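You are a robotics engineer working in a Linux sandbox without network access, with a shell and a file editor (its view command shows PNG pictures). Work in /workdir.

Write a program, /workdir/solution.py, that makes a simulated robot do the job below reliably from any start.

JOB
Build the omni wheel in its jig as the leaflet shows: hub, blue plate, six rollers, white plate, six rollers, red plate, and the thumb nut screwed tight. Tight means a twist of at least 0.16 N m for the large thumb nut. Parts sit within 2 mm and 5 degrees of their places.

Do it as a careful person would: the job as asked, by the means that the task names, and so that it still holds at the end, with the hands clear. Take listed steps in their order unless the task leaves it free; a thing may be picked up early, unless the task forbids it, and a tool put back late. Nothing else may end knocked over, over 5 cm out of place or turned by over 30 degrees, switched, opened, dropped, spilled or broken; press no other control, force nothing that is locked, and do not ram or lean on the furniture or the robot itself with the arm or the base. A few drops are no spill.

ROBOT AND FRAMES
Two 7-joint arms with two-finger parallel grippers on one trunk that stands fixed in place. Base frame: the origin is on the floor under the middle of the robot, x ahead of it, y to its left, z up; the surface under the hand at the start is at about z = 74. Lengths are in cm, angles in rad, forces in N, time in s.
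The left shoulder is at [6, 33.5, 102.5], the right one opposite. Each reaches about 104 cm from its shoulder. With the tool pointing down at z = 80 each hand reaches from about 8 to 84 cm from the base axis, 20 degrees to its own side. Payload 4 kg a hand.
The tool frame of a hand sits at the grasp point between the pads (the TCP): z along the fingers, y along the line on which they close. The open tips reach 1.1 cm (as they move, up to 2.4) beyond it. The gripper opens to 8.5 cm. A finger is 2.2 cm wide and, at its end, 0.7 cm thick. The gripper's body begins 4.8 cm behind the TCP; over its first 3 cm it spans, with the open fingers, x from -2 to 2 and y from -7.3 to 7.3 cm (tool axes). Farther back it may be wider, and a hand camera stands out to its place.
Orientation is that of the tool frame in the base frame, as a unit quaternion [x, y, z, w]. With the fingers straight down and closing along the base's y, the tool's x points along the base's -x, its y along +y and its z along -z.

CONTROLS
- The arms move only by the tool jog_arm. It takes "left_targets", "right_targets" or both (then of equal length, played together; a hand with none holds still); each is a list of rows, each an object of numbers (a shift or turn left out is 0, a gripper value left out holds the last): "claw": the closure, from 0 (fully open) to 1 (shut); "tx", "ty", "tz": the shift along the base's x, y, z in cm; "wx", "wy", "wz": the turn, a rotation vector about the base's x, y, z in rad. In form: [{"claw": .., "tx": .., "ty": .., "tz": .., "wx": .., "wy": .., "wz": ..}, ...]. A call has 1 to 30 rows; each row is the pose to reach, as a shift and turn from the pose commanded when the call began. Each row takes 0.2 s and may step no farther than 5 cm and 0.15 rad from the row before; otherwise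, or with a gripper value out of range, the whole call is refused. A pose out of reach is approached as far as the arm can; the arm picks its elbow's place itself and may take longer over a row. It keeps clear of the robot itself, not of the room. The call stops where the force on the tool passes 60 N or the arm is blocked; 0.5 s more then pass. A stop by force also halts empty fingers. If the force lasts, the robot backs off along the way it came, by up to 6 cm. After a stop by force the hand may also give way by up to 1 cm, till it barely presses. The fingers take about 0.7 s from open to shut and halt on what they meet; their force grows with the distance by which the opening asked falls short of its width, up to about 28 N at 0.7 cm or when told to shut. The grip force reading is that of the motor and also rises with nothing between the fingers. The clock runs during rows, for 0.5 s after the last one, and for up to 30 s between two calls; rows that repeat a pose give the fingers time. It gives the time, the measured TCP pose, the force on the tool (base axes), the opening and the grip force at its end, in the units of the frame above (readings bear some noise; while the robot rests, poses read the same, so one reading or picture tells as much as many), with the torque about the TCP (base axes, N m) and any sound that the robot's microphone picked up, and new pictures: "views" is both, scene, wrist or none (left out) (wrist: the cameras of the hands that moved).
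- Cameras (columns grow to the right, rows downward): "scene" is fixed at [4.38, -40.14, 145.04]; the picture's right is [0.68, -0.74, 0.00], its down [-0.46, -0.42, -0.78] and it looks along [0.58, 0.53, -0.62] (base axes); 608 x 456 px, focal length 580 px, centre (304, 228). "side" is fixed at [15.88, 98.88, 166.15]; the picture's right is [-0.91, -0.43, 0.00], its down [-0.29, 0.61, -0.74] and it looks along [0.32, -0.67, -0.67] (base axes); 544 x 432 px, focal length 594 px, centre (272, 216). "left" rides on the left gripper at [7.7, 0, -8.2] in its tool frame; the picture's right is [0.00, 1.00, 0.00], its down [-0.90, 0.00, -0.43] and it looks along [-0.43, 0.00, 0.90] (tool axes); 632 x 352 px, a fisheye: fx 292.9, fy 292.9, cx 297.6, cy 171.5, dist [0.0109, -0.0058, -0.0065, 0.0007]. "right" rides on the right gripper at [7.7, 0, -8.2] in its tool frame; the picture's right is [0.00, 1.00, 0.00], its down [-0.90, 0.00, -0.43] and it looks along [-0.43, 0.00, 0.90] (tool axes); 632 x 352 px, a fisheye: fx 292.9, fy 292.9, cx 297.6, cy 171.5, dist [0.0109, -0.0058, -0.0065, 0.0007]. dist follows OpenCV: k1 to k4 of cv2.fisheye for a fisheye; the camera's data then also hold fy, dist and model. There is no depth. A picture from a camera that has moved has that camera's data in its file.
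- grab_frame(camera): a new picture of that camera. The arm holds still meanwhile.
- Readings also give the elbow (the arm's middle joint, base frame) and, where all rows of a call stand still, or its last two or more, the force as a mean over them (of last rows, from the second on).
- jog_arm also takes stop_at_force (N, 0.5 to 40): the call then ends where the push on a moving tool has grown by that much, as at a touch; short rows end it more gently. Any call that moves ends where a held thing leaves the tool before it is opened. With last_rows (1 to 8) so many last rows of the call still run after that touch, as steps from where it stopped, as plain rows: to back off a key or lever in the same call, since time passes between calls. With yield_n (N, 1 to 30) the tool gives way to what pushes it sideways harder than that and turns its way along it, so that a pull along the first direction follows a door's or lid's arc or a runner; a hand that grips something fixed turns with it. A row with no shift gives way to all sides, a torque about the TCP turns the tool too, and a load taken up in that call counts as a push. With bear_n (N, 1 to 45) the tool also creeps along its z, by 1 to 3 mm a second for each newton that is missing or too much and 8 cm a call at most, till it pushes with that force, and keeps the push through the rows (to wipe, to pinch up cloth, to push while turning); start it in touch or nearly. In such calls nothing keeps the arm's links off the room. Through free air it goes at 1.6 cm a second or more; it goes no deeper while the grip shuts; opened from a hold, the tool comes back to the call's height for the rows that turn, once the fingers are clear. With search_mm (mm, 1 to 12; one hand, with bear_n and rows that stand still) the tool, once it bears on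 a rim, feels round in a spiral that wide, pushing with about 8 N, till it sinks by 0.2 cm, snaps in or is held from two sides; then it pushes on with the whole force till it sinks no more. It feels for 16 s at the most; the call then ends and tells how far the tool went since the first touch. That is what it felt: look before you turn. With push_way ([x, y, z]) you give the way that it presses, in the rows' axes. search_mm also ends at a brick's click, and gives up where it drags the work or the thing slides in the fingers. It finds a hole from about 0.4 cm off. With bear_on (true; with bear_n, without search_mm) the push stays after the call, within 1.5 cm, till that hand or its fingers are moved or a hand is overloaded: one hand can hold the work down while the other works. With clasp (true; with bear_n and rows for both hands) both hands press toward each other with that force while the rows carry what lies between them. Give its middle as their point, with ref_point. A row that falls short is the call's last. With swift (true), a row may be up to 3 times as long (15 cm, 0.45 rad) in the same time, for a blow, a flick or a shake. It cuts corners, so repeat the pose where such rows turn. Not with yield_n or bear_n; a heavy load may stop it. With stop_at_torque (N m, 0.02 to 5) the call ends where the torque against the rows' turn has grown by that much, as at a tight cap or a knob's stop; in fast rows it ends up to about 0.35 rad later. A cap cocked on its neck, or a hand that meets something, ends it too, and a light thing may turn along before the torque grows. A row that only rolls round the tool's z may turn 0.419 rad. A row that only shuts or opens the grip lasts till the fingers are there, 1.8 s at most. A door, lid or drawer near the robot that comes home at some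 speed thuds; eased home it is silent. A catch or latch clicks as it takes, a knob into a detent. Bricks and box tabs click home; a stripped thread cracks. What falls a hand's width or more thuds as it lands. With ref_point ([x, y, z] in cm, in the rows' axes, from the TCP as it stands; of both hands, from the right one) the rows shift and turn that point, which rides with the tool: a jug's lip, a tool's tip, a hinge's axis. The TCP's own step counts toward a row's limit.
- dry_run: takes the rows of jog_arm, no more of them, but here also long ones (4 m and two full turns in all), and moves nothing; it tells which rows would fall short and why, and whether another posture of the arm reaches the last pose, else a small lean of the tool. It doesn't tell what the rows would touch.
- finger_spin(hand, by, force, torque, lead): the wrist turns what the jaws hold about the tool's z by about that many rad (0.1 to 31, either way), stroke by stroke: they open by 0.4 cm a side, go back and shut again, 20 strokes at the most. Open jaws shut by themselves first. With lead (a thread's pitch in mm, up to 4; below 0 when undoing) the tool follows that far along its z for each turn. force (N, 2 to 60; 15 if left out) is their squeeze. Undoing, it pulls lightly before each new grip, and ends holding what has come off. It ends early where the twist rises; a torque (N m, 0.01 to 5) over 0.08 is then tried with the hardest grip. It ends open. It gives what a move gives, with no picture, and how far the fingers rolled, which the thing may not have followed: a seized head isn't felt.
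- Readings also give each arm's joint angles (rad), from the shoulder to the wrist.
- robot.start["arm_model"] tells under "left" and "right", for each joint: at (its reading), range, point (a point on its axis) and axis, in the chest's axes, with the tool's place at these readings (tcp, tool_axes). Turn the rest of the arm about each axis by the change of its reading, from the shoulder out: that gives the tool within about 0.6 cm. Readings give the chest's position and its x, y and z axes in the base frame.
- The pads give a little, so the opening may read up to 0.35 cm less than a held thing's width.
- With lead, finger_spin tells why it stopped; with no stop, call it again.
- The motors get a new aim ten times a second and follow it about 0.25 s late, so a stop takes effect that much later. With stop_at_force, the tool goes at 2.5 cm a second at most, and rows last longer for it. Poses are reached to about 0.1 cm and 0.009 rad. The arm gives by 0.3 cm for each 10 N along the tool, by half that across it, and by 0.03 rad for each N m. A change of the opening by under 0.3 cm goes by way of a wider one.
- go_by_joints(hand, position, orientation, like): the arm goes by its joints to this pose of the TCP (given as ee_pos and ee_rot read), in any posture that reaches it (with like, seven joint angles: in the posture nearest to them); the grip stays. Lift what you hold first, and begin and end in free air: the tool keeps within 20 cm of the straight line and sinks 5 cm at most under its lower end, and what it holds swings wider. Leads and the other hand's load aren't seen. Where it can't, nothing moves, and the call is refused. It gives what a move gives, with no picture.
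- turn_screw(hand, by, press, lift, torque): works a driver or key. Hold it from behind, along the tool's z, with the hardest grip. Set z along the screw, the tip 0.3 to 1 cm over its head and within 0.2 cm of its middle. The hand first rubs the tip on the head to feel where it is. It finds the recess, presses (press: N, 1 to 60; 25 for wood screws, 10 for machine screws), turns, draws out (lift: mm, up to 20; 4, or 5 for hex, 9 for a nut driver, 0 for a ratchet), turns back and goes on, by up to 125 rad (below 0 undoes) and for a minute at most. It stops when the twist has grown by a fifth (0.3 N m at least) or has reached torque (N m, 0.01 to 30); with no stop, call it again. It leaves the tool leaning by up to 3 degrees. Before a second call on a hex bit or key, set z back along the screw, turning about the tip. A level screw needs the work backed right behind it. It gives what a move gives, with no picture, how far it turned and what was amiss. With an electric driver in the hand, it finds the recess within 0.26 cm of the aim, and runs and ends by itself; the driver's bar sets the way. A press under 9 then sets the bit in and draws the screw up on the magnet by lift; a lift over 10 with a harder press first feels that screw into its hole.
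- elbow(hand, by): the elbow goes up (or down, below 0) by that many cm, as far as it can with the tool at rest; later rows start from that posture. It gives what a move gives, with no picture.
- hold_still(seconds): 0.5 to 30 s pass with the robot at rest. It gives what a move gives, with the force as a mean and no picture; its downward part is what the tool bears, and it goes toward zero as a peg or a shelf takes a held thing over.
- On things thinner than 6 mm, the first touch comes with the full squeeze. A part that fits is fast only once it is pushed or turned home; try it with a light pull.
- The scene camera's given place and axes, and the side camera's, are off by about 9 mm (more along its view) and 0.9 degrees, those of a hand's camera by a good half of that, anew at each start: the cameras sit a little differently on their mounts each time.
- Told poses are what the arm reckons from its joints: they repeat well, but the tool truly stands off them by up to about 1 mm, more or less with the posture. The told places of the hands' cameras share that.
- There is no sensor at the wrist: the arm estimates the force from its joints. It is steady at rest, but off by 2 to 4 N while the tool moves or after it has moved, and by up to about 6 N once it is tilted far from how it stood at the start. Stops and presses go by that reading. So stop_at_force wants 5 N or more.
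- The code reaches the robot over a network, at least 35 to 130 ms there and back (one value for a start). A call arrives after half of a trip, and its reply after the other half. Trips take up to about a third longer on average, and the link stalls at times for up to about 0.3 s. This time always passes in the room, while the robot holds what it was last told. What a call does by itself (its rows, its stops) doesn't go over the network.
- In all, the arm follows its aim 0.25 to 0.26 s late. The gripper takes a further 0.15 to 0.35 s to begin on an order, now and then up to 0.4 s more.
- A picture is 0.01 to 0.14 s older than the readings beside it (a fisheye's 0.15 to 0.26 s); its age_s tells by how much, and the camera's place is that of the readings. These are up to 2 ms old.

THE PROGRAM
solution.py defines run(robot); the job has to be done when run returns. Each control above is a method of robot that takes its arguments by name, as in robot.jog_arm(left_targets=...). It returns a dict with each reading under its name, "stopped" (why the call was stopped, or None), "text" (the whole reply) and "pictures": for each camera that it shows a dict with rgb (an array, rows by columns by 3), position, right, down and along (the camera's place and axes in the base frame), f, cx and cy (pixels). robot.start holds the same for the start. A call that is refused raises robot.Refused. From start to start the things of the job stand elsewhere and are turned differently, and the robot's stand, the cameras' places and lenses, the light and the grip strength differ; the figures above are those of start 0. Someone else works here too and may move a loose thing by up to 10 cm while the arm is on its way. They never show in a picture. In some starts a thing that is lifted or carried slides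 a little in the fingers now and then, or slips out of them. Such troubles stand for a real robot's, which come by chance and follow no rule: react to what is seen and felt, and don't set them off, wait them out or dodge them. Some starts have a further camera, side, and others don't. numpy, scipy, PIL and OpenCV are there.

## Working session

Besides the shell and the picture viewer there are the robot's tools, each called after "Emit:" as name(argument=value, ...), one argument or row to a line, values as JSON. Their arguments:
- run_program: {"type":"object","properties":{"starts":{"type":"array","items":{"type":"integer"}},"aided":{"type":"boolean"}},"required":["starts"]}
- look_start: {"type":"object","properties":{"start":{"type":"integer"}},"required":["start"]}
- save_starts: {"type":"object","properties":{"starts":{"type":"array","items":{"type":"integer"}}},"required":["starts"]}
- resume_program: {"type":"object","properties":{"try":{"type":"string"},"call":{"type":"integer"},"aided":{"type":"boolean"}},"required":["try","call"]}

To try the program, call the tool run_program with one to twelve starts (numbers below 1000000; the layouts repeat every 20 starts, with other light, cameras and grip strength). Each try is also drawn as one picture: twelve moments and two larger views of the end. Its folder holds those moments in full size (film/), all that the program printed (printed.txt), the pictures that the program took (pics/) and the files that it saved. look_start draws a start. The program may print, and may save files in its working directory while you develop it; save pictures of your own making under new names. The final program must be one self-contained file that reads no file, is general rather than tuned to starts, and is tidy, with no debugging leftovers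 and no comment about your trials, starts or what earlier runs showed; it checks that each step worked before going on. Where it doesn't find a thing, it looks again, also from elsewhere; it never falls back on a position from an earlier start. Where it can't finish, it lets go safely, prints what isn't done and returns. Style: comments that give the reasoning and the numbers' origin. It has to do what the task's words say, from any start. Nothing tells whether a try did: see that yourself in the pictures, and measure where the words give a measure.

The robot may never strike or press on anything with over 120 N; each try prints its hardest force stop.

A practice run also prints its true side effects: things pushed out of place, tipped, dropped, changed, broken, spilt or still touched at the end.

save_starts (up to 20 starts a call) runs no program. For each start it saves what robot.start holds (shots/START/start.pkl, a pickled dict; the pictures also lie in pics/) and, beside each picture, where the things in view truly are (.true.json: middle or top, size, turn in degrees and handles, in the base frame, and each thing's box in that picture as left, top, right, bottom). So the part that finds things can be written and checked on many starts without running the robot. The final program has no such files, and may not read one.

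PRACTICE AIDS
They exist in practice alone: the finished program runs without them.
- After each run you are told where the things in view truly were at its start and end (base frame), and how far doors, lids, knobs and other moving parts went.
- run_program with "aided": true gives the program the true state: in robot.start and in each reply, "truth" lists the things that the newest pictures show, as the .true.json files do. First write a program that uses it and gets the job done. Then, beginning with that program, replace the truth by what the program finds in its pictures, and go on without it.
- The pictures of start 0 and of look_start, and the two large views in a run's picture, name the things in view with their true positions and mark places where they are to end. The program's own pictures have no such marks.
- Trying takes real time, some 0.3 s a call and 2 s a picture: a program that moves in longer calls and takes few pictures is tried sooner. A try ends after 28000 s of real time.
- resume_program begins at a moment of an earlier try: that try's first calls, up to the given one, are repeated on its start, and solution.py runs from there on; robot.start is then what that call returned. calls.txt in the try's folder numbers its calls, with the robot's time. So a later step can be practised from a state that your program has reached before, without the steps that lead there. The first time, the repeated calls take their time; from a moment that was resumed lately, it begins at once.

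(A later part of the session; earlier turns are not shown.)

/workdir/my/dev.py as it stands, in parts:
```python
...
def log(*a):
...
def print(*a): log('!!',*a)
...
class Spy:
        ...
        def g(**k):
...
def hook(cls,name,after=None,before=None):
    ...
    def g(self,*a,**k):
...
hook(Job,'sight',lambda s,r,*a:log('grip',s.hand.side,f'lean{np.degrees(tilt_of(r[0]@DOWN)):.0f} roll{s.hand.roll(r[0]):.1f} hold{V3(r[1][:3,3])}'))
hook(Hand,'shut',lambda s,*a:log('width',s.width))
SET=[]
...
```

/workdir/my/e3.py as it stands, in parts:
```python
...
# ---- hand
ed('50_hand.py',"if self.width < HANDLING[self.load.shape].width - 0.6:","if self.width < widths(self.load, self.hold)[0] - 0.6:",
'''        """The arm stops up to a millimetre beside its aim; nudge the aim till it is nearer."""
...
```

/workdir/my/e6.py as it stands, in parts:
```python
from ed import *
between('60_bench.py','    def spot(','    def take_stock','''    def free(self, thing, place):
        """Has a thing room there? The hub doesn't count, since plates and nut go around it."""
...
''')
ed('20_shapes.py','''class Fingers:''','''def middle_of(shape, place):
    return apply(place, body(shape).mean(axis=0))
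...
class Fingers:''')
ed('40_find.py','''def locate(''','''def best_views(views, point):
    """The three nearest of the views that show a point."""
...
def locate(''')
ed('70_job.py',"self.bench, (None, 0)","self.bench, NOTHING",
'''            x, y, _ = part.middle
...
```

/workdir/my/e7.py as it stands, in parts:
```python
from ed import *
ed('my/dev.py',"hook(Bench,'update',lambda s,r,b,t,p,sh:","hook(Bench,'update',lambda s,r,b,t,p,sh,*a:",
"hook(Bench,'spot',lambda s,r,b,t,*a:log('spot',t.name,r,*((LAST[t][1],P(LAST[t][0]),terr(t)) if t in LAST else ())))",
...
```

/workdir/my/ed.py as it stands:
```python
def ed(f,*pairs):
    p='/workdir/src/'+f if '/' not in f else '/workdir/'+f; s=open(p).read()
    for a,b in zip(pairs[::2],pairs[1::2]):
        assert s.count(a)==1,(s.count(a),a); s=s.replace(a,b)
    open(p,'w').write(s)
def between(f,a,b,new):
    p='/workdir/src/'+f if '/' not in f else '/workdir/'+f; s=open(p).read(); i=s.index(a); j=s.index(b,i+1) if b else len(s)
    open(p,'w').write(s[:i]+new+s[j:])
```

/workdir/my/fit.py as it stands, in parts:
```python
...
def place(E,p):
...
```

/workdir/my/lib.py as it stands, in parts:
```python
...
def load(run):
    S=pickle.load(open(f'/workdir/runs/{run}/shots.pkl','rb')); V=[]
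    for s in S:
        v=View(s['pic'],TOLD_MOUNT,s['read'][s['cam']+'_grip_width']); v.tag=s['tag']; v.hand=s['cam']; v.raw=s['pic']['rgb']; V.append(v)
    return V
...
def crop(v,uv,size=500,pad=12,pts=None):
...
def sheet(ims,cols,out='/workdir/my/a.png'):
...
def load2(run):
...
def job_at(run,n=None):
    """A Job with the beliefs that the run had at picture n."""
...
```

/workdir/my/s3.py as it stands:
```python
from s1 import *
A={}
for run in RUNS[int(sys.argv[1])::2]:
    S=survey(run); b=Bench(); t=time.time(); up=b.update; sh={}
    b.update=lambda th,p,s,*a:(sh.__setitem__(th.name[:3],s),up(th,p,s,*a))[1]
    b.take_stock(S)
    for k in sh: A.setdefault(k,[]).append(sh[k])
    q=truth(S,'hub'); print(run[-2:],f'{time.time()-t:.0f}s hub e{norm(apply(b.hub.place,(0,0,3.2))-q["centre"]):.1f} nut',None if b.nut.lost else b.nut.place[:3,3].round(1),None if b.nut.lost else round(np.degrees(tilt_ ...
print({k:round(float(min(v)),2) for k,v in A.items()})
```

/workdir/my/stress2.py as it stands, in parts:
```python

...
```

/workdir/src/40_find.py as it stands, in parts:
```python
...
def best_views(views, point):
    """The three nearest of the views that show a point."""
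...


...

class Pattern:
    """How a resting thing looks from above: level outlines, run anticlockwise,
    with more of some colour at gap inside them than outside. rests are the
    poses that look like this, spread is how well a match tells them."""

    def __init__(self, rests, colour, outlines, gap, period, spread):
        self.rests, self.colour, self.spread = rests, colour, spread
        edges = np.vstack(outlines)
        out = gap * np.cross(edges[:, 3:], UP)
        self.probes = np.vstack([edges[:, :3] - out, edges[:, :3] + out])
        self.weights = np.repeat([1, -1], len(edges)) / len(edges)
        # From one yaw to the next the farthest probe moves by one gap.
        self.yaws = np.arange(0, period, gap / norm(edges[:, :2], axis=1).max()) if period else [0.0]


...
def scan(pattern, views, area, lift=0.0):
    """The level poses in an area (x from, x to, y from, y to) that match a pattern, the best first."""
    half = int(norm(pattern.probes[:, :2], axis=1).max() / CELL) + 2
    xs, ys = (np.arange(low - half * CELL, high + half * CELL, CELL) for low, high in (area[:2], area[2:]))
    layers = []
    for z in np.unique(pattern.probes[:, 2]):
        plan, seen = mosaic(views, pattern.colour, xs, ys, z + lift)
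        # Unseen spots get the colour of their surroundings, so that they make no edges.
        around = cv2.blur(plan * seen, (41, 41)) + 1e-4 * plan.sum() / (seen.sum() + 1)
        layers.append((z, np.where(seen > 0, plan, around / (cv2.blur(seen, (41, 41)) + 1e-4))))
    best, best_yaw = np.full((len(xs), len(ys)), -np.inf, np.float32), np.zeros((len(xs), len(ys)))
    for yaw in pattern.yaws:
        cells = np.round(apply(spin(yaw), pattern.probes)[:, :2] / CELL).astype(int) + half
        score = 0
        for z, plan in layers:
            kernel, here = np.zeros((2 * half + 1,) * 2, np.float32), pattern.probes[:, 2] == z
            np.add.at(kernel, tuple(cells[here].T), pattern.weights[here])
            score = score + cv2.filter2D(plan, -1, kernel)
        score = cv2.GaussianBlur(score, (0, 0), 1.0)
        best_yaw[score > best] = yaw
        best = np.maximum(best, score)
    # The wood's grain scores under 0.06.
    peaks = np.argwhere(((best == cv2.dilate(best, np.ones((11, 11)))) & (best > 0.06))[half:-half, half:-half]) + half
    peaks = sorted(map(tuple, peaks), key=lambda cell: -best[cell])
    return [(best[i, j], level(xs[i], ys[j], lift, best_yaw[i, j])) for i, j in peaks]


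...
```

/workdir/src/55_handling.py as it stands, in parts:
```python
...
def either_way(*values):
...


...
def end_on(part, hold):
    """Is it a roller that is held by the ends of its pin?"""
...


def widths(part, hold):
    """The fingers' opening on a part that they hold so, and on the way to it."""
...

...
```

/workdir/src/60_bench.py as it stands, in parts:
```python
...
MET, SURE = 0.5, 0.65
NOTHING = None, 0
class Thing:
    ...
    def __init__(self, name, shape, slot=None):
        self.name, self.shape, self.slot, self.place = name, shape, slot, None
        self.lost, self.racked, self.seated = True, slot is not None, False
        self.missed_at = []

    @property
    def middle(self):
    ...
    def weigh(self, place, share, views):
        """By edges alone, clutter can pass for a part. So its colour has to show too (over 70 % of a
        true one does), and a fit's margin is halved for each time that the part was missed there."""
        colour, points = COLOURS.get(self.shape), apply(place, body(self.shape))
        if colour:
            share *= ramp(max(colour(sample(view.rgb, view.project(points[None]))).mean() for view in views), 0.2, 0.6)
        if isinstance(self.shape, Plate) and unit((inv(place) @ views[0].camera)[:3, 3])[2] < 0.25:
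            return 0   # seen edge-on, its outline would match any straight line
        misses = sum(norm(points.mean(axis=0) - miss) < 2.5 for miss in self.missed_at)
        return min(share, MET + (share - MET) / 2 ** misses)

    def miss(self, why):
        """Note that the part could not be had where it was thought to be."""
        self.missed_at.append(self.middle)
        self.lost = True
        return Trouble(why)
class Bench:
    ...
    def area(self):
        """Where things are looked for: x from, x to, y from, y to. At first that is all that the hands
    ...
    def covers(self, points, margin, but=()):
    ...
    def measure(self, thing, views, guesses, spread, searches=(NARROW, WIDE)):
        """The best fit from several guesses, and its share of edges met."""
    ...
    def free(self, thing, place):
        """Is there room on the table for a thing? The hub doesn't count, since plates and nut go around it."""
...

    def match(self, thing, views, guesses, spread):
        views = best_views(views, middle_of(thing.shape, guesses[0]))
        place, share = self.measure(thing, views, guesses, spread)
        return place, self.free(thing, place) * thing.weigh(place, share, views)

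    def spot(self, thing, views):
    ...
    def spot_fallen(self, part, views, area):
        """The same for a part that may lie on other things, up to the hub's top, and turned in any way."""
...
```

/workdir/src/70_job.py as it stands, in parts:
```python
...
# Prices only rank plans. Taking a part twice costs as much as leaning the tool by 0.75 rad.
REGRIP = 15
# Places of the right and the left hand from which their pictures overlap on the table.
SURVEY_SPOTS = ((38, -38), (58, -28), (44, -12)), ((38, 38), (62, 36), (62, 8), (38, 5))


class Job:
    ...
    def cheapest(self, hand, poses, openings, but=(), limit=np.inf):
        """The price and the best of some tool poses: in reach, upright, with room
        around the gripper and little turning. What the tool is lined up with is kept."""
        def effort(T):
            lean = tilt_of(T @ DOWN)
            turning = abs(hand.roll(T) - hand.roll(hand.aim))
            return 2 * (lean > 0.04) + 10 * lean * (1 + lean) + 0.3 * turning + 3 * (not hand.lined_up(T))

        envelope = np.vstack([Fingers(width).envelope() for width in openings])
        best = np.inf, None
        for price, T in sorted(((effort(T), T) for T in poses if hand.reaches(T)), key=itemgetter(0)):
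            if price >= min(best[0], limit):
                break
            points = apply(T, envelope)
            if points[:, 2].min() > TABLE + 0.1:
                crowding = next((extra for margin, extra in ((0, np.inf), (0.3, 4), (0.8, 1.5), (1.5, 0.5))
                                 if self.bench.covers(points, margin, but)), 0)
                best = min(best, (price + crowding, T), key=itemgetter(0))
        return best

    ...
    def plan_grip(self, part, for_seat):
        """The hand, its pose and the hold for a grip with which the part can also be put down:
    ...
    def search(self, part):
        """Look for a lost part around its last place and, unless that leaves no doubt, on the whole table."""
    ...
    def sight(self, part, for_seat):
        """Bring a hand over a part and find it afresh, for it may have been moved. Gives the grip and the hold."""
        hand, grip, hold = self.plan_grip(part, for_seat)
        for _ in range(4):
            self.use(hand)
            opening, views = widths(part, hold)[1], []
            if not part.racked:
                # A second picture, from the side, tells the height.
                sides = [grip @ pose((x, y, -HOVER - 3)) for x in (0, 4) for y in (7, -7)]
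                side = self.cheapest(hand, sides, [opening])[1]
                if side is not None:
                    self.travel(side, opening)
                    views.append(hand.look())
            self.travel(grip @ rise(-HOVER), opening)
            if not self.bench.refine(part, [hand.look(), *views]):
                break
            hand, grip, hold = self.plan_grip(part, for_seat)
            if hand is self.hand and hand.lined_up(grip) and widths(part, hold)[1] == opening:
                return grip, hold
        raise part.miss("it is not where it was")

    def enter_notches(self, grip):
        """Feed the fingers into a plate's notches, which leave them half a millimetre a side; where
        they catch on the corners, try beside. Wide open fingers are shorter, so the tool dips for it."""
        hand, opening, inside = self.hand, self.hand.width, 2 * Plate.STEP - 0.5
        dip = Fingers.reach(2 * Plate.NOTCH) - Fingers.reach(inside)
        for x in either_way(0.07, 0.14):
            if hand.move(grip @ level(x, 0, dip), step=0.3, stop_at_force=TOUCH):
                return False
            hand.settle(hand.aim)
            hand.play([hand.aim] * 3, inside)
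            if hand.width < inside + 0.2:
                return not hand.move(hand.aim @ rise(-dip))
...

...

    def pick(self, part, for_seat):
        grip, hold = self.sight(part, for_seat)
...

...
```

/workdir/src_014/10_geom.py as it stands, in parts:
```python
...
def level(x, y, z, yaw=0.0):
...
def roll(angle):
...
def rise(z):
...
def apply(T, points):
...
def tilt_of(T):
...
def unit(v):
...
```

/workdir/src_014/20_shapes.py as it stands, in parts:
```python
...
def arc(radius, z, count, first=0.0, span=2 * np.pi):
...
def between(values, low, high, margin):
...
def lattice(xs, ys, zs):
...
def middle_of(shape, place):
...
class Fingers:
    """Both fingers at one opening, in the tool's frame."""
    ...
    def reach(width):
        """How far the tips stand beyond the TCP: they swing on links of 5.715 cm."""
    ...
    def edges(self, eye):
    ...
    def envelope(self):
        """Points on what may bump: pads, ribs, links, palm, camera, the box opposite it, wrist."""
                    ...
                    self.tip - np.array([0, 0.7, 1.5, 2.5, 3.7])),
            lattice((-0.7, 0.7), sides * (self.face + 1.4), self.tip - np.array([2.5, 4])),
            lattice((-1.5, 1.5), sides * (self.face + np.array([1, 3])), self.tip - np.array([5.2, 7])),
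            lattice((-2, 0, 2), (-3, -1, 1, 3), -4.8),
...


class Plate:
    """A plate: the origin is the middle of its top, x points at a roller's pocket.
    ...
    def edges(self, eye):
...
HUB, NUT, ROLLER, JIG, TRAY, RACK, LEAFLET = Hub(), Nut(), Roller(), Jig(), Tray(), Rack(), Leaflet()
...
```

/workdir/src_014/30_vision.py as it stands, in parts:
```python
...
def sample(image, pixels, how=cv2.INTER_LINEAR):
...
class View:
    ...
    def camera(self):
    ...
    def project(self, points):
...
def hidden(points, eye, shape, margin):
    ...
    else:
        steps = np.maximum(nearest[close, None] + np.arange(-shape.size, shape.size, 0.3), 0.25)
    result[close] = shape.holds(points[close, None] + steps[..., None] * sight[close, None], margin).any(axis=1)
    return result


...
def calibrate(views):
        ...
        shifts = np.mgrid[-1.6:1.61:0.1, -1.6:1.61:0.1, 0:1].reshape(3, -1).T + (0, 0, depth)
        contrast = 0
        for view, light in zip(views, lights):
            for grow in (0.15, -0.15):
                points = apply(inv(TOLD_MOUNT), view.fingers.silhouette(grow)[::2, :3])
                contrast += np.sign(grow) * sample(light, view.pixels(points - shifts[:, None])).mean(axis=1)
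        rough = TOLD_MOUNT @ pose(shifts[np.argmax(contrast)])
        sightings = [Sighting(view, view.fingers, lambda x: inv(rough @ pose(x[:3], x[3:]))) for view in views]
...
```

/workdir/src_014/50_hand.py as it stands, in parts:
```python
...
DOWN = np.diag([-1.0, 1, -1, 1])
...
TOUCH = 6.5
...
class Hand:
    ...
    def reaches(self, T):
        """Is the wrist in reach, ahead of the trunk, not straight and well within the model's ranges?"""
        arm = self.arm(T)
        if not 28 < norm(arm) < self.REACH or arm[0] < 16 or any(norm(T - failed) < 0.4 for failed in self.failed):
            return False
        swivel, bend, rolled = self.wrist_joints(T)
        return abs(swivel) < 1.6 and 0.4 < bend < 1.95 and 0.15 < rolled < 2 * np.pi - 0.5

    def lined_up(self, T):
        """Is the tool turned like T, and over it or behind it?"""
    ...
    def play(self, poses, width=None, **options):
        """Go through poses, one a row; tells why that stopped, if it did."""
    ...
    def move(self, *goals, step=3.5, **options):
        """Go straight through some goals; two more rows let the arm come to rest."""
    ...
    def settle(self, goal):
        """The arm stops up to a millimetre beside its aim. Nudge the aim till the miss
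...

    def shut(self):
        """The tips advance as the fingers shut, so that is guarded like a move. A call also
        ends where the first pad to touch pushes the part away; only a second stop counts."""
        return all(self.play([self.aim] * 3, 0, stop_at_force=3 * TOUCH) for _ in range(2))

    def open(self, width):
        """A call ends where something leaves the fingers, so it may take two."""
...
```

View /workdir/my/a.png

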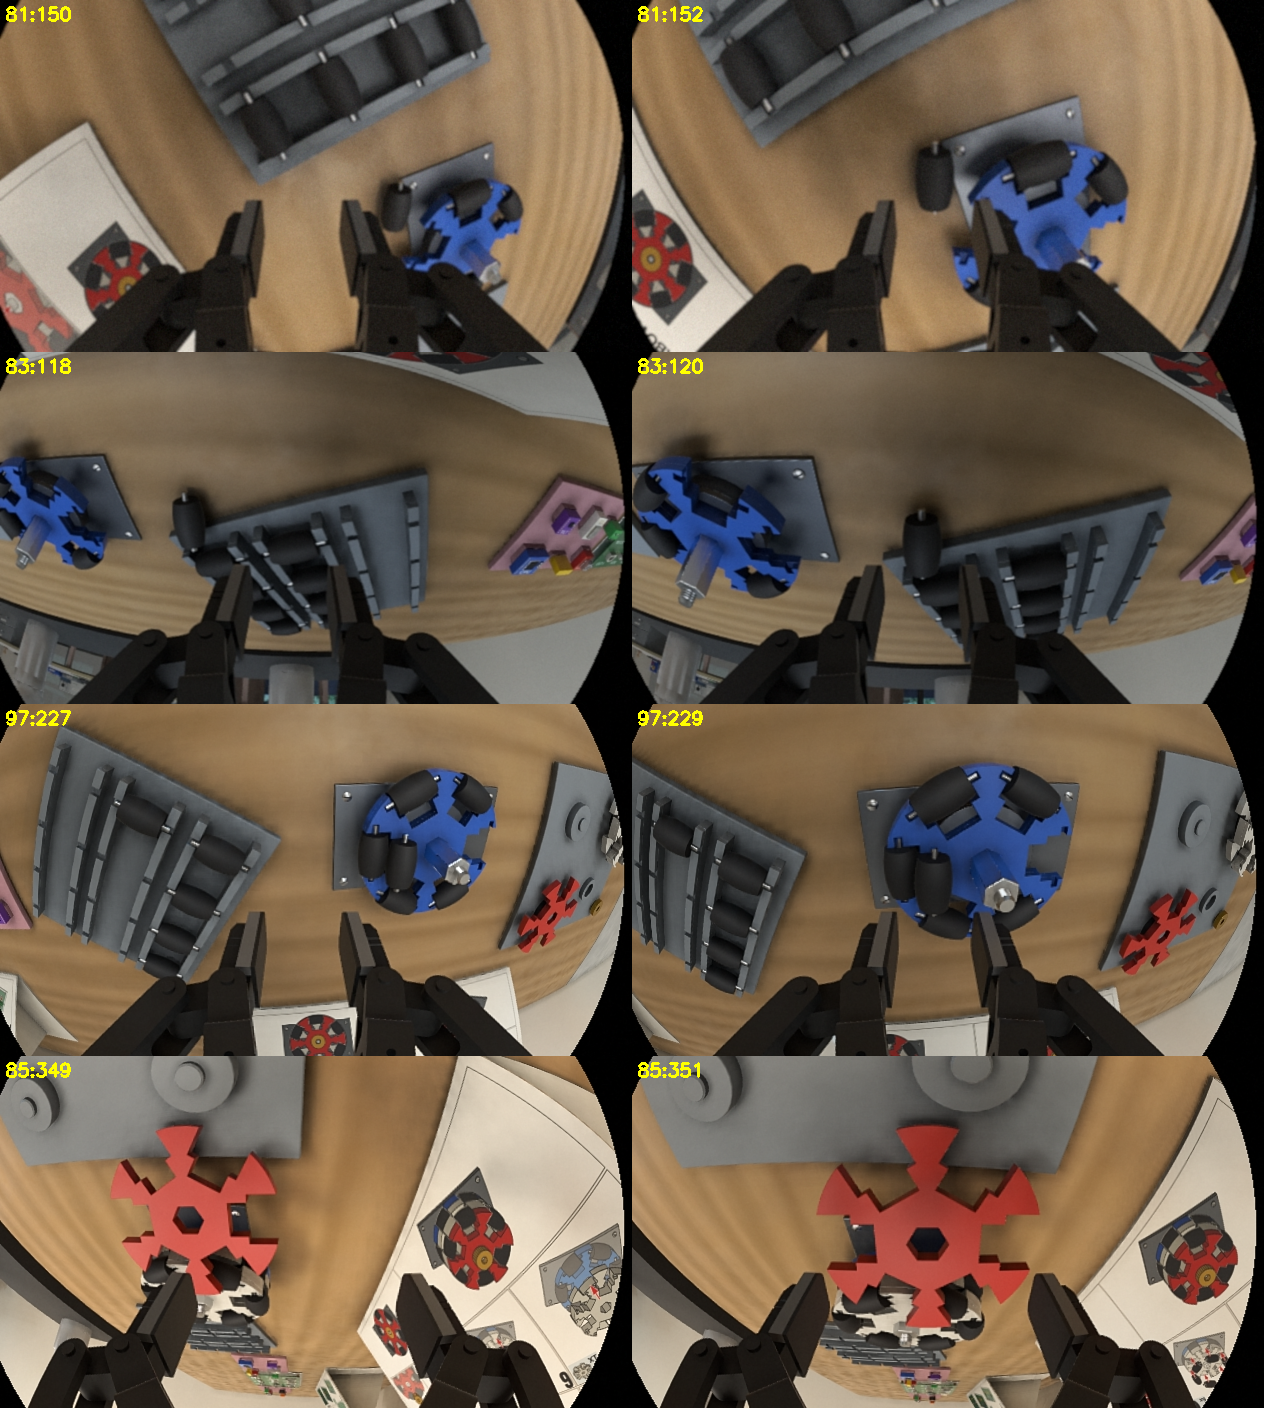

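```bash
cd /workdir/my; ls ../runs/015_start83; sed -n '425,432p' ../runs/015_start83/calls.txt | cut -c1-250; awk -F'[][]' '$2>=306' ../runs/015_start83/log.txt | grep -E '>|!!|grip' | cut -c1-160 | tail -32
python - <<'E'
from ed import *
ed('30_vision.py','''        steps = np.maximum(nearest[close, None] + np.arange(-shape.size, shape.size, 0.3), 0.25)
''','''        steps = nearest[close, None] + np.arange(-shape.size, shape.size, 0.3)
        steps = np.clip(steps, 0.25, norm(eye - points[close], axis=1, keepdims=True))
''')
E
cat > f1.py <<'E'
# replay every roller search of the stress runs, keep all candidate fits
from lib import *
import re,sys,os
out=[]
runs=[r for r in sorted(os.listdir('/workdir/runs')) if r[:3] in ('014','015')][int(sys.argv[1])::2]
for run in runs:
    V=load2(run); last=0
    for l in open(f'/workdir/runs/{run}/log.txt'):
        n=int(l[1:l.index(']')])
        if ' == ' in l: last=n
        m=re.search(r'spot_fallen (roller \d+)',l)
        if not m: continue
        ns=[k for k in V if last<k<=n]; last=n
        j=job_at(run,ns[-1]); b=j.bench; p=[t for t in b.things if t.name==m[1]][0]; views=[V[k] for k in ns]
        tr=[q['centre'] for v in views for q in v.truth or [] if q['name']=='roller']
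        tr=[c for c in tr if all(norm(c-r.place[:3,3])>.8 for r in b.rollers if not r.lost)]
        _m=b.match
        def match(t,vs,g,sp):
            T,s=_m(t,vs,g,sp)
            if s>.5: out.append(dict(run=run,n=n,ns=[v.n for v in best_views(vs,middle_of(ROLLER,g[0]))],T=T,s=s,name=m[1],err=min([norm(T[:3,3]-c) for c in tr],default=99)))
            return T,s
        b.match=match
        b.spot_fallen(p,views,p.middle[[0,0,1,1]]+(-16,16,-16,16) if len(ns)<=3 else b.area())
    pickle.dump(out,open(f'f1_{sys.argv[1]}.pkl','wb'))
E
(OMP_NUM_THREADS=1 OPENBLAS_NUM_THREADS=1 python f1.py 0 & OMP_NUM_THREADS=1 OPENBLAS_NUM_THREADS=1 python f1.py 1; wait)
```

```text
calls.txt
film
film.png
log.txt
pics
printed.txt
shots.pkl
solution.py
425 1254.9 s jog_arm
426 1254.9 s grab_frame
427 1258.4 s jog_arm
428 1258.4 s grab_frame
429 1274.2 s jog_arm
430 1275.6 s jog_arm
431 1277.1 s jog_arm
432 1278.5 s jog_arm
[344] grip right lean11 roll1.3 hold(-0.00,0.00,2.36)
[358] grip left lean0 roll0.8 hold(-0.00,-0.00,0.57)
[376] grip right lean16 roll3.2 hold(-0.00,0.00,2.56)
[389] grip right lean0 roll4.5 hold(-0.00,0.00,1.86)
[390]    > jog_arm stopped in row 11 (right hand): FORCE
[392] !! roller 9: the grip missed
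[412] !! roller 9: it is not where it was
[429]    > jog_arm left hand out of reach, approached as far as the arm can: row 11 (row 11: the arm would meet the other arm; short by 2.7 cm and 0.07 rad)
[429] !! roller 9: the arm fell short
[430]    > jog_arm left hand out of reach, approached as far as the arm can: row 2 (row 2: the arm would meet the other arm; short by 2.8 cm and 0.07 rad)
[430] !! roller 9: the arm fell short
[431]    > jog_arm left hand out of reach, approached as far as the arm can: row 2 (row 2: the arm would meet the other arm; short by 2.9 cm and 0.07 rad)
[431] !! roller 9: the arm fell short
[432]    > jog_arm left hand out of reach, approached as far as the arm can: row 2 (row 2: the arm would meet the other arm; short by 2.9 cm and 0.07 rad)
[432] !! roller 9: the arm fell short
[433]    > jog_arm left hand out of reach, approached as far as the arm can: row 2 (row 2: the arm would meet the other arm; short by 2.9 cm and 0.07 rad)
[433] !! roller 9: the arm fell short
[434]    > jog_arm left hand out of reach, approached as far as the arm can: row 2 (row 2: the arm would meet the other arm; short by 2.9 cm and 0.07 rad)
[434] !! roller 9: the arm fell short
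[435]    > jog_arm left hand out of reach, approached as far as the arm can: row 2 (row 2: the arm would meet the other arm; short by 2.9 cm and 0.07 rad)
[435] !! roller 9: the arm fell short
[436]    > jog_arm left hand out of reach, approached as far as the arm can: row 2 (row 2: the arm would meet the other arm; short by 2.9 cm and 0.07 rad)
[436] !! roller 9: the arm fell short
[437]    > jog_arm left hand out of reach, approached as far as the arm can: row 2 (row 2: the arm would meet the other arm; short by 2.9 cm and 0.07 rad)
[437] !! roller 9: the arm fell short
[438]    > jog_arm left hand out of reach, approached as far as the arm can: row 2 (row 2: the arm would meet the other arm; short by 2.9 cm and 0.07 rad)
[438] !! roller 9: the arm fell short
[439]    > jog_arm left hand out of reach, approached as far as the arm can: row 2 (row 2: the arm would meet the other arm; short by 2.9 cm and 0.07 rad)
[439] !! roller 9: the arm fell short
[440]    > jog_arm left hand out of reach, approached as far as the arm can: row 2 (row 2: the arm would meet the other arm; short by 2.9 cm and 0.07 rad)
[440] !! roller 9: the arm fell short
[441] !! Not done: roller 9, roller 10, roller 11, roller 12, roller 4, red plate, thumb nut, tightening, straightening
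Still running in the background as job /tmp/bash_jobs.1000/4f668b38372a (pid 7527).
```

```bash
cd /workdir; cat > solution.py <<'E'
def show(r):
    for k in ('left_ee_pos','left_joint angles','left_elbow','right_ee_pos','right_joint angles','right_elbow'): print(k,r[k])
    print(r.get('stopped'), [l for l in r['text'].split('\n') if not l.startswith(('time_s','left_','right_','chest'))])
def run(robot):
    show(robot.start)
    for h in ('left','right'):
        try: show(robot.elbow(hand=h,by=30))
        except robot.Refused as e: print('refused',e)
E
```

```text
(no output)
```

Emit:
resume_program(
  try="015_start83",
  call=429,
)

```text
start 83: the program ran to its end; ended at 1277 s after 2 calls; force stops 0; side effects: none; picture: runs/016_start83/film.png
truly, at the start (base frame, cm): hex hub middle [45.5, -2.2, 77.2], turned -88.0 degrees; lower plate middle [54.5, 8.4, 76.5], turned -90.0 degrees; roller middle [55.5, -35.8, 76.2], turned -156.0 degrees; roller middle [51.3, -37.7, 76.2], turned -156.0 degrees; roller middle [47.1, -39.5, 76.2], turned -156.0 degrees; roller middle [42.9, -41.4, 76.2], turned -156.0 degrees; roller middle [53.1, -30.3, 76.2], turned -156.0 degrees; roller middle [48.8, -32.2, 76.2], turned -156.0 degrees; middle plate middle [54.5, 22.0, 77.2], turned -90.0 degrees; roller middle [44.6, -34.1, 76.2], turned -156.0 degrees; roller middle [40.4, -35.9, 76.2], turned -156.0 degrees; roller middle [50.6, -24.8, 76.2], turned -156.0 degrees; roller middle [46.4, -26.7, 76.2], turned -156.0 degrees; roller middle [42.2, -28.6, 76.2], turned -156.0 degrees; roller middle [38.0, -30.4, 76.2], turned -156.0 degrees; upper plate middle [67.5, 8.3, 76.4], turned -90.0 degrees
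truly, at the end (base frame, cm): hex hub middle [54.5, -10.0, 77.7], turned -90.0 degrees; lower plate middle [54.5, -10.0, 76.3], turned -91.0 degrees; roller middle [50.1, -12.5, 76.5], turned -150.0 degrees; roller middle [59.1, -7.4, 76.5], turned 30.0 degrees; roller middle [54.6, -4.9, 76.5], turned -91.0 degrees; roller middle [54.5, -22.8, 75.3], turned 172.0 degrees; roller middle [54.4, -15.1, 76.5], turned 89.0 degrees; roller middle [59.0, -12.6, 76.5], turned 149.0 degrees; middle plate middle [54.5, -10.0, 78.0], turned -91.0 degrees; roller middle [50.1, -7.3, 76.5], turned -31.0 degrees; roller middle [52.0, -5.5, 78.9], turned -60.0 degrees; roller middle [50.7, -24.8, 76.2], turned -156.0 degrees; roller middle [46.5, -26.7, 76.2], turned -156.0 degrees; roller middle [42.3, -28.5, 76.2], turned -156.0 degrees; roller middle [38.1, -30.4, 76.2], turned -156.0 degrees; upper plate middle [67.5, 8.3, 76.4], turned -90.0 degrees
left_ee_pos [32.69, -27.07, 87.74]
left_joint angles [1.351, 1.021, 0.59, 0.824, -0.499, 1.407, 0.433]
left_elbow [14.51, -2.11, 124.21]
right_ee_pos [37.98, -38.02, 102.01]
right_joint angles [0.36, 0.07, 0.559, 1.885, -0.037, 1.199, 2.854]
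right_elbow [9.3, -32.5, 144.4]
None ['left hand out of reach, approached as far as the arm can: row 11 (row 11: the arm would meet the other arm; short by 2.7 cm and 0.07 rad)', "left joints allow a turn about the tool's z of: [2.967, 0.0]"]
left_ee_pos [32.69, -27.07, 87.74]
left_joint angles [1.18, 0.984, 0.08, 0.813, -0.066, 1.346, 0.239]
left_elbow [19.9, 0.81, 125.69]
right_ee_pos [37.99, -38.0, 102.01]
right_joint angles [0.36, 0.07, 0.559, 1.885, -0.037, 1.199, 2.854]
right_elbow [9.3, -32.41, 144.4]
None ['left hand out of reach, approached as far as the arm can: row 1']
left_ee_pos [32.69, -27.07, 87.73]
left_joint angles [1.18, 0.984, 0.082, 0.813, -0.068, 1.346, 0.239]
left_elbow [19.9, 0.81, 125.69]
right_ee_pos [37.99, -38.0, 102.0]
right_joint angles [0.36, 0.07, 0.559, 1.885, -0.037, 1.199, 2.854]
right_elbow [9.3, -32.41, 144.4]
None ['right hand out of reach, approached as far as the arm can: row 1']
```

```bash
cd /workdir/my; cat > f2.py <<'E'
from lib import *
C=sum([pickle.load(open(f'f1_{k}.pkl','rb')) for k in (0,1)],[]); cur=None; out=[]
for c in C:
    if c['run']!=cur: cur=c['run']; V=load2(cur)
    vs=[V[n] for n in c['ns']]; T=c['T']; ratios=[]; ins=[]
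    known=[q[1][:3,3] for q in V[c['n']].things if q[0].startswith('roller') and not q[2]]
    for v in vs:
        eye=v.camera[:3,3]; side=unit(np.cross(T[:3,0],eye-T[:3,3]))
        g=lambda d:np.median(sample(v.rgb,v.project(apply(T,lattice(np.linspace(-1.2,1.2,7),0,0))[None]+np.array(d)[:,None,None]*side)).max(-1))
        i=g([-.6,-.3,0,.3,.6]); o=max(g([1.5,1.8]),g([-1.5,-1.8])); ratios.append(o/i); ins.append(i)
    eye=vs[0].camera[:3,3]; d=unit(T[:3,3]-eye)
    c['line']=min(norm(np.cross(k-eye,d)) for k in known); c['ratio']=ratios; c['ins']=ins
    uv=vs[0].project(T[:3,3]+arc(4,0,12)[:,:3]); e=ROLLER.edges(apply(inv(T),eye))
    c['im']=crop(vs[0],uv,125,0,vs[0].project(apply(T,e[::3,:3])))
pickle.dump(C,open('f2.pkl','wb'))
F=[c for c in C if c['err']>1.0]; G=[c for c in C if c['err']<.5]
print(len(F),len(G))
print('true line',np.sort([c['line'] for c in G])[:12]); print('true ratio',np.sort([np.mean(c['ratio']) for c in G])[:12]); print('true ratio min',np.sort([np.min(c['ratio']) for c in G])[:12])
F.sort(key=lambda c:-c['s']); ims=[]
for c in F[:60]:
    im=c['im'].copy(); cv2.putText(im,f"{c['s']:.2f} L{c['line']:.1f} n{len(c['ns'])}",(2,11),0,.4,(255,255,0)); cv2.putText(im,' '.join(f'{r:.1f}' for r in c['ratio']),(2,121),0,.4,(255,255,0)); ims.append(im)
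sheet(ims,10)
E
python f2.py
```

```text
179 149
true line [0.402 0.684 0.684 0.739 0.912 0.913 1.083 1.128 1.16  1.399 1.399 1.404]
true ratio [1.249 1.25  1.255 1.258 1.261 1.305 1.332 1.361 1.361 1.542 1.556 1.582]
true ratio min [0.781 0.782 0.782 0.782 0.784 0.999 0.999 1.035 1.037 1.197 1.215 1.418]
```

View /workdir/my/a.png

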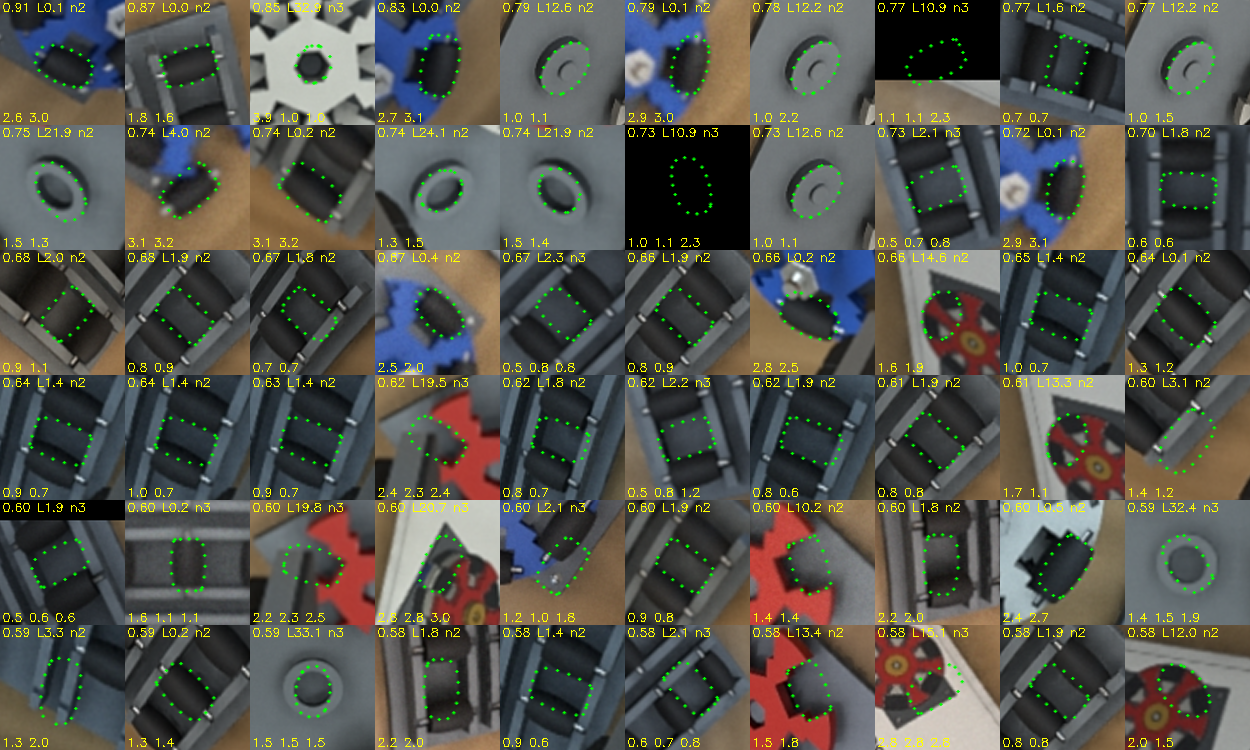

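```bash
cd /workdir/my; cat > e.py <<'E'
from ed import *
ed('20_shapes.py','''            lattice((-0.7, 0.7), sides * (self.face + 1.4), self.tip - np.array([2.5, 4])),
''','''            *(lattice((-0.7, 0, 0.7), sides * (self.face + out), self.tip - back)
              for out, back in ((1.0, 1.5), (1.2, 2.0), (1.4, 2.5), (1.4, 4.0))),
''')
ed('40_find.py','''class Pattern:
''','''def contrast(place, view):
    """How many times lighter than on a roller at some place a picture is beside it, on the lighter side."""
    across = unit(np.cross(place[:3, 0], (view.camera - place)[:3, 3]))
    lines = apply(place, lattice(np.linspace(-1.2, 1.2, 7), 0, 0)) + np.outer((0, 1.6, -1.6), across)[:, None]
    on, *beside = np.median(sample(view.rgb, view.project(lines)).max(axis=2), axis=1)
    return max(beside) / (on + 1)


class Pattern:
''')
ed('30_vision.py','''        contrast = 0
''','''        score = 0
''','''                contrast += np.sign''','''                score += np.sign''','np.argmax(contrast)','np.argmax(score)')
ed('50_hand.py','''        """Is the wrist in reach, ahead of the trunk, not straight and well within the model's ranges?"""
        arm = self.arm(T)
        if not 28 < norm(arm) < self.REACH or arm[0] < 16 or any(norm(T - failed) < 0.4 for failed in self.failed):
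            return False
''','''        """Is the wrist in reach, ahead of the trunk, not straight and well within the model's ranges?
        It and the tool also keep 18 cm from the other hand's home, and off poses that have failed."""
        arm = self.arm(T)
        beyond = max(-self.sign * y for y in (T[1, 3], self.shoulder[1] + arm[1]))
        if (not 28 < norm(arm) < self.REACH or arm[0] < 16 or beyond > 20
                or any(norm(T - failed) < 0.4 for failed in self.failed)):
            return False
''','''    def shut(self):
        """The tips advance as the fingers shut, so that is guarded like a move. A call also
        ends where the first pad to touch pushes the part away; only a second stop counts."""
        return all(self.play([self.aim] * 3, 0, stop_at_force=3 * TOUCH) for _ in range(2))
''','''    def pinch(self, width):
        """Do the fingers shut on something so wide? Their tips advance meanwhile, so that is guarded like
        a move. A call also ends where the first pad to touch pushes the part; only a second stop counts."""
        stopped = all(self.play([self.aim] * 3, 0, stop_at_force=3 * TOUCH) for _ in range(2))
        return not stopped and abs(self.width - width) < 0.35
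''')
ed('60_bench.py','''        self.missed_at = []
''','''        self.misses = []
''','''        true one does), and a fit's margin is halved for each time that the part was missed there."""''',
'''        true one does), and a fit's margin shrinks for each time that the part was missed there."""''',
'''        misses = sum(norm(points.mean(axis=0) - miss) < 2.5 for miss in self.missed_at)
        return min(share, MET + (share - MET) / 2 ** misses)

    def miss(self, why):
        """Note that the part could not be had where it was thought to be."""
        self.missed_at.append(self.middle)
''','''        trust = np.prod([trust for middle, trust in self.misses if norm(points.mean(axis=0) - middle) < 2.5])
        return min(share, MET + (share - MET) * trust)

    def miss(self, why, trust):
        """Note that the part could not be had at its place, and how much trust in that place is left."""
        self.misses.append((self.middle, trust))
''','''    def match(self, thing, views, guesses, spread):
        views = best_views(views, middle_of(thing.shape, guesses[0]))
        place, share = self.measure(thing, views, guesses, spread)
        return place, self.free(thing, place) * thing.weigh(place, share, views)
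''','''    def sham_roller(self, place, views):
        """A roller's outline also fits a known roller on the same line of sight, and the gap between two."""
        sight = unit((place - views[0].camera)[:3, 3])
        doubled = any(norm(np.cross((roller.place - place)[:3, 3], sight)) < 0.3
                      for roller in self.rollers if not roller.lost)
        return doubled or np.mean([contrast(place, view) for view in views]) < 1.1

    def match(self, thing, views, guesses, spread):
        views = best_views(views, middle_of(thing.shape, guesses[0]))
        place, share = self.measure(thing, views, guesses, spread)
        if not self.free(thing, place) or (thing.shape is ROLLER and self.sham_roller(place, views)):
            return NOTHING
        return place, thing.weigh(place, share, views)
''')
ed('70_job.py','''((0, np.inf), (0.3, 4), (0.8, 1.5), (1.5, 0.5))
                                 if self.bench.covers(points, margin, but)), 0)''','''CROWDING if self.bench.covers(points, margin, but)), 0)''',
'''REGRIP = 15
''','''REGRIP = 15
# What it costs to have less room than so much around the gripper. Under 1.5 mm, it may well bump.
CROWDING = (0, np.inf), (0.15, 25), (0.3, 4), (0.8, 1.5), (1.5, 0.5)
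''','part.miss("it is not where it was")','part.miss("it is not where it was", trust=0.5)')
between('70_job.py','    def enter_notches(','    def pick(','''    def pinch_notches(self, grip):
        """Feed the fingers into a plate's notches, which leave them half a millimetre a side; where
        they catch on the corners, try beside. Wide open fingers are shorter, so the tool dips for it."""
        hand, opening, inside = self.hand, self.hand.width, 2 * Plate.STEP - 0.5
        dip = Fingers.reach(2 * Plate.NOTCH) - Fingers.reach(inside)
        for x in either_way(0.07, 0.14):
            if hand.move(grip @ level(x, 0, dip), step=0.3, stop_at_force=TOUCH):
                break
            hand.settle(hand.aim)
            hand.play([hand.aim] * 3, inside)
            if hand.width < inside + 0.2 and not hand.move(hand.aim @ rise(-dip)) and hand.pinch(2 * Plate.NOTCH):
                return True
            hand.open(opening)
        return False

    def grasp(self, part, grip, width):
        """Go down to a grip and shut; if that doesn't get the part, open and come back."""
        hand = self.hand
        hover, opening = hand.aim, hand.width
        if hand.move(grip @ rise(-2.5), grip, step=0.45, stop_at_force=TOUCH):
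            hand.failed.append(grip)
        elif self.pinch_notches(grip) if part in self.bench.plates else hand.pinch(width):
            return
        hand.open(opening)
        hand.move(hover, step=1.5)
        raise part.miss("the grip missed", trust=0.8)

''')
ed('my/dev.py',"hook(Hand,'shut'","hook(Hand,'pinch'")
E
python e.py; sed -i "s/m=re.search(r' (\\\\d\\\\.\\\\d\\\\d) ',l)/m=re.search(r' (\\\\d\\\\.\\\\d\\\\d|0) ',l)/" st.py; grep -n "re.search" st.py; cat > f3.py <<'E'
from lib import *
C=pickle.load(open('f2.pkl','rb')); cur=None
for c in C:
    if c['run']!=cur: cur=c['run']; V=load2(cur)
    c['c']=np.mean([contrast(c['T'],V[n]) for n in c['ns']])
print('true',np.sort([c['c'] for c in C if c['err']<.5])[:12])
print('false left',[(round(c['s'],2),round(float(c['c']),1)) for c in sorted(C,key=lambda c:-c['s']) if c['err']>1 and c['c']>1.1 and c['line']>.3 and c['s']>.6])
E
python f3.py | sed 's/np.float..//g'; python p3.py 100 q; python mock.py; grep -ho "spot jig.*" ../runs/01[1-5]*/log.txt | awk '{print $5}' | tr '(,' '  ' | awk '{printf "%.0f %.0f\n",$1,$2}' | sort | uniq -c | tr '\n' ';'
```

```text
11:        m=re.search(r' (\d\.\d\d|0) ',l)
25:        if w[1]=='>' and not re.search('FORCE$|finger_spin',l): out.append(f"{n}>{cur}:{' '.join(w[3:])[:int(sys.argv[2]) if sys.argv[2:] else 12]}")
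true [1.015 1.017 1.018 1.021 1.028 1.038 1.04  1.14  1.197 1.336 1.353 1.356]
false left [((0.85), 1.9), ((0.78), 1.8), ((0.77), 1.5), ((0.77), 1.3), ((0.75), 1.4), ((0.74), 3.0), ((0.74), 1.4), ((0.74), 1.4), ((0.73), 1.4), ((0.67), 2.0), ((0.66), 2.0), ((0.62), 2.7), ((0.61), 1.5), ((0.6), 1.6)]
r5.7 a30 y-44 t0 z75.49 u0 NONE 2.3s
r7.0 a221 y-75 t0 z75.44 u1 NONE 2.3s
2 101
0 531s calls195 pics70 cpu20 aside0/t0
1 505s calls186 pics68 cpu17
2 525s calls194 pics70 cpu19 thumb nut:l29 aside29/t0
3 507s calls186 pics68 cpu18 roller 1:r6 roller 5:r6
4 506s calls185 pics68 cpu17 hub:r0 blue plate:r0
5 539s calls199 pics70 cpu20 roller 5:l0 roller 6:l0 thumb nut:l11 aside11/t0
6 505s calls186 pics68 cpu17
7 512s calls187 pics68 cpu18
8 510s calls185 pics68 cpu17 hub:l11
9 507s calls187 pics68 cpu14
10 543s calls196 pics72 cpu21 hub:l29 aside70/t0 hub:r0 blue plate:r0
11 536s calls197 pics70 cpu18 hub:r11 blue plate:r0 thumb nut:l29 aside29/t0
12 512s calls187 pics68 cpu17 hub:r6 blue plate:r0
13 501s calls184 pics68 cpu17
14 505s calls185 pics68 cpu17 hub:l6
15 509s calls187 pics68 cpu17
16 528s calls196 pics70 cpu18 roller 1:l0 roller 2:l0 thumb nut:l11 aside11/t0
17 511s calls187 pics68 cpu16
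18 532s calls196 pics70 cpu18 thumb nut:l20 aside23/t0
19 507s calls187 pics67 cpu16 hub:r0 blue plate:r0
      3 54 -0;      3 54 -10;      6 54 -5;      1 54 0;      1 54 5;      1 55 5;      6 59 -0;      2 59 -5;      2 59 0;      4 59 5;      2 60 -0;      1 60 -5;      1 60 0;      2 60 10;      2 60 5;      2 64 -0;      1 64 -5;      1 64 0;      1 65 -5;
```

```bash
cd /workdir/my; cat > e.py <<'E'
from ed import *
ed('40_find.py','''np.outer((0, 1.6, -1.6), across)[:, None]
    on, *beside = np.median(sample(view.rgb, view.project(lines)).max(axis=2), axis=1)
    return max(beside) / (on + 1)
''','''np.outer((0.6, -0.6, 1.7, -1.7), across)[:, None]
    light = np.median(sample(view.rgb, view.project(lines)).max(axis=2), axis=1)
    return light[2:].max() / (light[:2].min() + 1)
''','''"""How many times lighter than on a roller at some place a picture is beside it, on the lighter side."""''',
'''"""How many times lighter a picture is beside a roller at some place than on its darker flank."""''')
E
python e.py;  python f3.py | sed 's/np.float..//g'; export OMP_NUM_THREADS=1 OPENBLAS_NUM_THREADS=1; (python s3.py 0 > o0 & python s3.py 1 > o1; wait); cat o0 o1; cat > p4.py <<'E'
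# the awkward rollers of run 015: what grip now, and with what clearance?
from lib import *
for run,n,name in (('015_start81',154,'roller 5'),('015_start97',234,'roller 7'),('014_start83',302,'roller 8'),('015_start83',122,'roller 4')):
    S=pickle.load(open(f'/workdir/runs/{run}/shots.pkl','rb')); n=min(s['n'] for s in S if s['n']>=n)
    j=job_at(run,n); b=j.bench; r=[t for t in b.things if t.name==name][0]; r.lost=False
    for k in range(4):
        try: h,g,hold=j.plan_grip(r,True)
        except Trouble: print('NONE'); break
        env=apply(g,np.vstack([Fingers(w).envelope() for w in widths(r,hold)]))
        print(run,name,h.side,f'lean{np.degrees(tilt_of(g@DOWN)):.0f} roll{h.roll(g):.1f} hold{hold[:3,3].round(1)} end{int(end_on(r,hold))} clear',next(round(m,2) for m in np.arange(0,3,.05) if b.covers(env,m,[r]))); h.failed.append(g)
E
python p4.py
```

```text
true [1.457 1.459 1.463 1.465 1.468 1.716 1.719 1.75  1.816 1.927 1.946 2.031]
false left [((0.85), 2.7), ((0.78), 2.3), ((0.77), 1.5), ((0.77), 2.5), ((0.75), 2.4), ((0.74), 4.0), ((0.74), 2.1), ((0.74), 2.3), ((0.73), 1.5), ((0.68), 1.5), ((0.67), 3.1), ((0.66), 1.8), ((0.65), 1.5), ((0.64), 1.5), ((0.64), 1.5), ((0.63), 1.5), ((0.62), 2.5), ((0.62), 1.4), ((0.61), 1.4), ((0.6), 1.2)]
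t0 13s hub e0.1 nut [57.4 10.8 75.7] 0 0.95; 10 14s hub e0.2 nut [64.7 -1.3 75.4] 0 0.81; 12 13s hub e0.1 nut [73.5 32.  76.3] 0 0.79; 18 14s hub e0.0 nut [64.3 43.6 75.9] 44 0.75; t5 14s hub e0.2 nut [81.8 36.8 75.4] 0 0.84; t8 13s hub e0.1 nut [55.4 25.6 76.3] 0 0.99; 13 13s hub e0.1 nut [71.3  6.  75.4] 0 0.90; 16 14s hub e0.2 nut [73.1 -1.2 75.3] 0 0.87; 19 13s hub e0.1 nut [82.7 25.3 75.3] 0 0.80; t3 13s hub e0.1 nut [70.7 32.8 75.5] 0 0.82; t4 13s hub e0.2 nut [73.9 28.  75.3] 0 0.94; 23 14s hub e0.2 nut [70.8 33.  75.5] 0 0.82; 26 13s hub e0.2 nut [37.8 15.4 75.4] 0 0.94; 34 13s hub e0.2 nut [48.7  3.5 75.3] 0 0.93; 37 14s hub e0.0 nut [73.1 40.9 76.3] 0 0.89; 11 13s hub e0.1 nut None None 0.49; t2 14s hub e0.1 nut [91.4 19.  75.7] 0 0.58; 43 15s hub e0.1 nut [70.7 33.  75.5] 0 0.81; 46 15s hub e0.1 nut [37.9 15.4 75.3] 0 0.92; 54 14s hub e0.2 nut [48.8  3.5 75.3] 0 0.94; {'lea': 0.87, 'jig': 0.86, 'rac': 0.86, 'blu': 0.69, 'whi': 0.76, 'red': 0.7, 'tra': 0.83, 'thu': 0.49, 'hub': 0.66}
t1 13s hub e0.1 nut [69.7 38.6 75.3] 0 0.94; 11 13s hub e0.1 nut None None 0.49; 15 13s hub e0.1 nut [55.5 40.5 75.3] 0 0.92; t2 14s hub e0.1 nut [91.4 19.  75.7] 0 0.58; t7 13s hub e0.2 nut [62.9 40.2 76.2] 0 0.88; t9 13s hub e0.1 nut [68.6 41.2 76.3] 0 0.94; 14 12s hub e0.0 nut [48.8  3.4 75.3] 0 0.94; 17 13s hub e0.2 nut [72.9 40.7 76.4] 0 0.96; 22 14s hub e0.1 nut None None 0.47; 31 13s hub e0.2 nut [90.9 24.5 75.6] 0 0.52; t6 12s hub e0.1 nut [37.7 15.5 75.4] 0 0.91; 24 13s hub e0.1 nut [74.  28.1 75.3] 0 0.94; 33 13s hub e0.1 nut [71.2  6.  75.4] 0 0.92; 36 13s hub e0.2 nut [73.1 -1.2 75.3] 0 0.93; 39 13s hub e0.1 nut [82.9 25.3 75.3] 0 0.85; 12 13s hub e0.1 nut [73.5 32.  76.3] 0 0.79; 30 13s hub e0.1 nut [64.8 -1.3 75.3] 3 0.80; 44 13s hub e0.3 nut [73.9 28.2 75.4] 3 0.83;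 53 15s hub e0.2 nut [71.2  6.  75.3] 0 0.86; 56 15s hub e0.3 nut [72.9 -1.1 75.4] 0 0.96; {'lea': 0.87, 'jig': 0.87, 'rac': 0.84, 'blu': 0.71, 'whi': 0.76, 'red': 0.7, 'tra': 0.82, 'thu': 0.47, 'hub': 0.6}
015_start81 roller 5 right lean7 roll0.7 hold[-0.  -0.   1.6] end1 clear 0.4
015_start81 roller 5 right lean7 roll3.8 hold[-0.  -0.   1.6] end1 clear 0.4
015_start81 roller 5 right lean29 roll2.2 hold[-0.   0.   2.6] end0 clear 0.25
015_start81 roller 5 left lean7 roll0.3 hold[-0.  -0.   1.6] end1 clear 0.4
015_start97 roller 7 right lean7 roll2.2 hold[-0.  -0.   1.9] end1 clear 0.25
015_start97 roller 7 left lean7 roll2.2 hold[-0.  -0.   1.9] end1 clear 0.25
015_start97 roller 7 right lean7 roll5.4 hold[-0.  -0.   1.9] end1 clear 0.25
015_start97 roller 7 right lean13 roll1.9 hold[-0.  -0.   1.9] end1 clear 0.2
014_start83 roller 8 right lean0 roll0.7 hold[-0.  -0.   1.9] end1 clear 0.35
014_start83 roller 8 right lean0 roll3.8 hold[-0.  -0.   1.9] end1 clear 0.35
014_start83 roller 8 right lean0 roll2.3 hold[1.9 0.  2.1] end0 clear 0.5
014_start83 roller 8 left lean0 roll0.4 hold[-0.  -0.   1.9] end1 clear 0.35
015_start83 roller 4 right lean24 roll3.2 hold[-0.   0.   1.9] end0 clear 0.45
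015_start83 roller 4 right lean19 roll0.2 hold[-0.   0.   1.9] end0 clear 0.45
015_start83 roller 4 right lean26 roll0.2 hold[-0.   0.   2.1] end0 clear 0.7
015_start83 roller 4 right lean21 roll3.4 hold[0.  0.  1.9] end0 clear 0.55
```

```bash
cd /workdir/my; cat > e.py <<'E'
from ed import *
ed('60_bench.py','''        """A roller's outline also fits a known roller on the same line of sight, and the gap between two."""''',
'''        """A roller's outline also fits a known roller on the same line of sight, and the gap
        between two. That lacks the contrast of a roller, which is at least 1.45."""''','''for view in views]) < 1.1''','''for view in views]) < 1.35''')
E
python e.py; cd ..; awk 'length>120 {print FILENAME": "FNR}' src/*.py; my/build.sh my/dev.py my/stress2.py
```

```text
1887 solution.py
```

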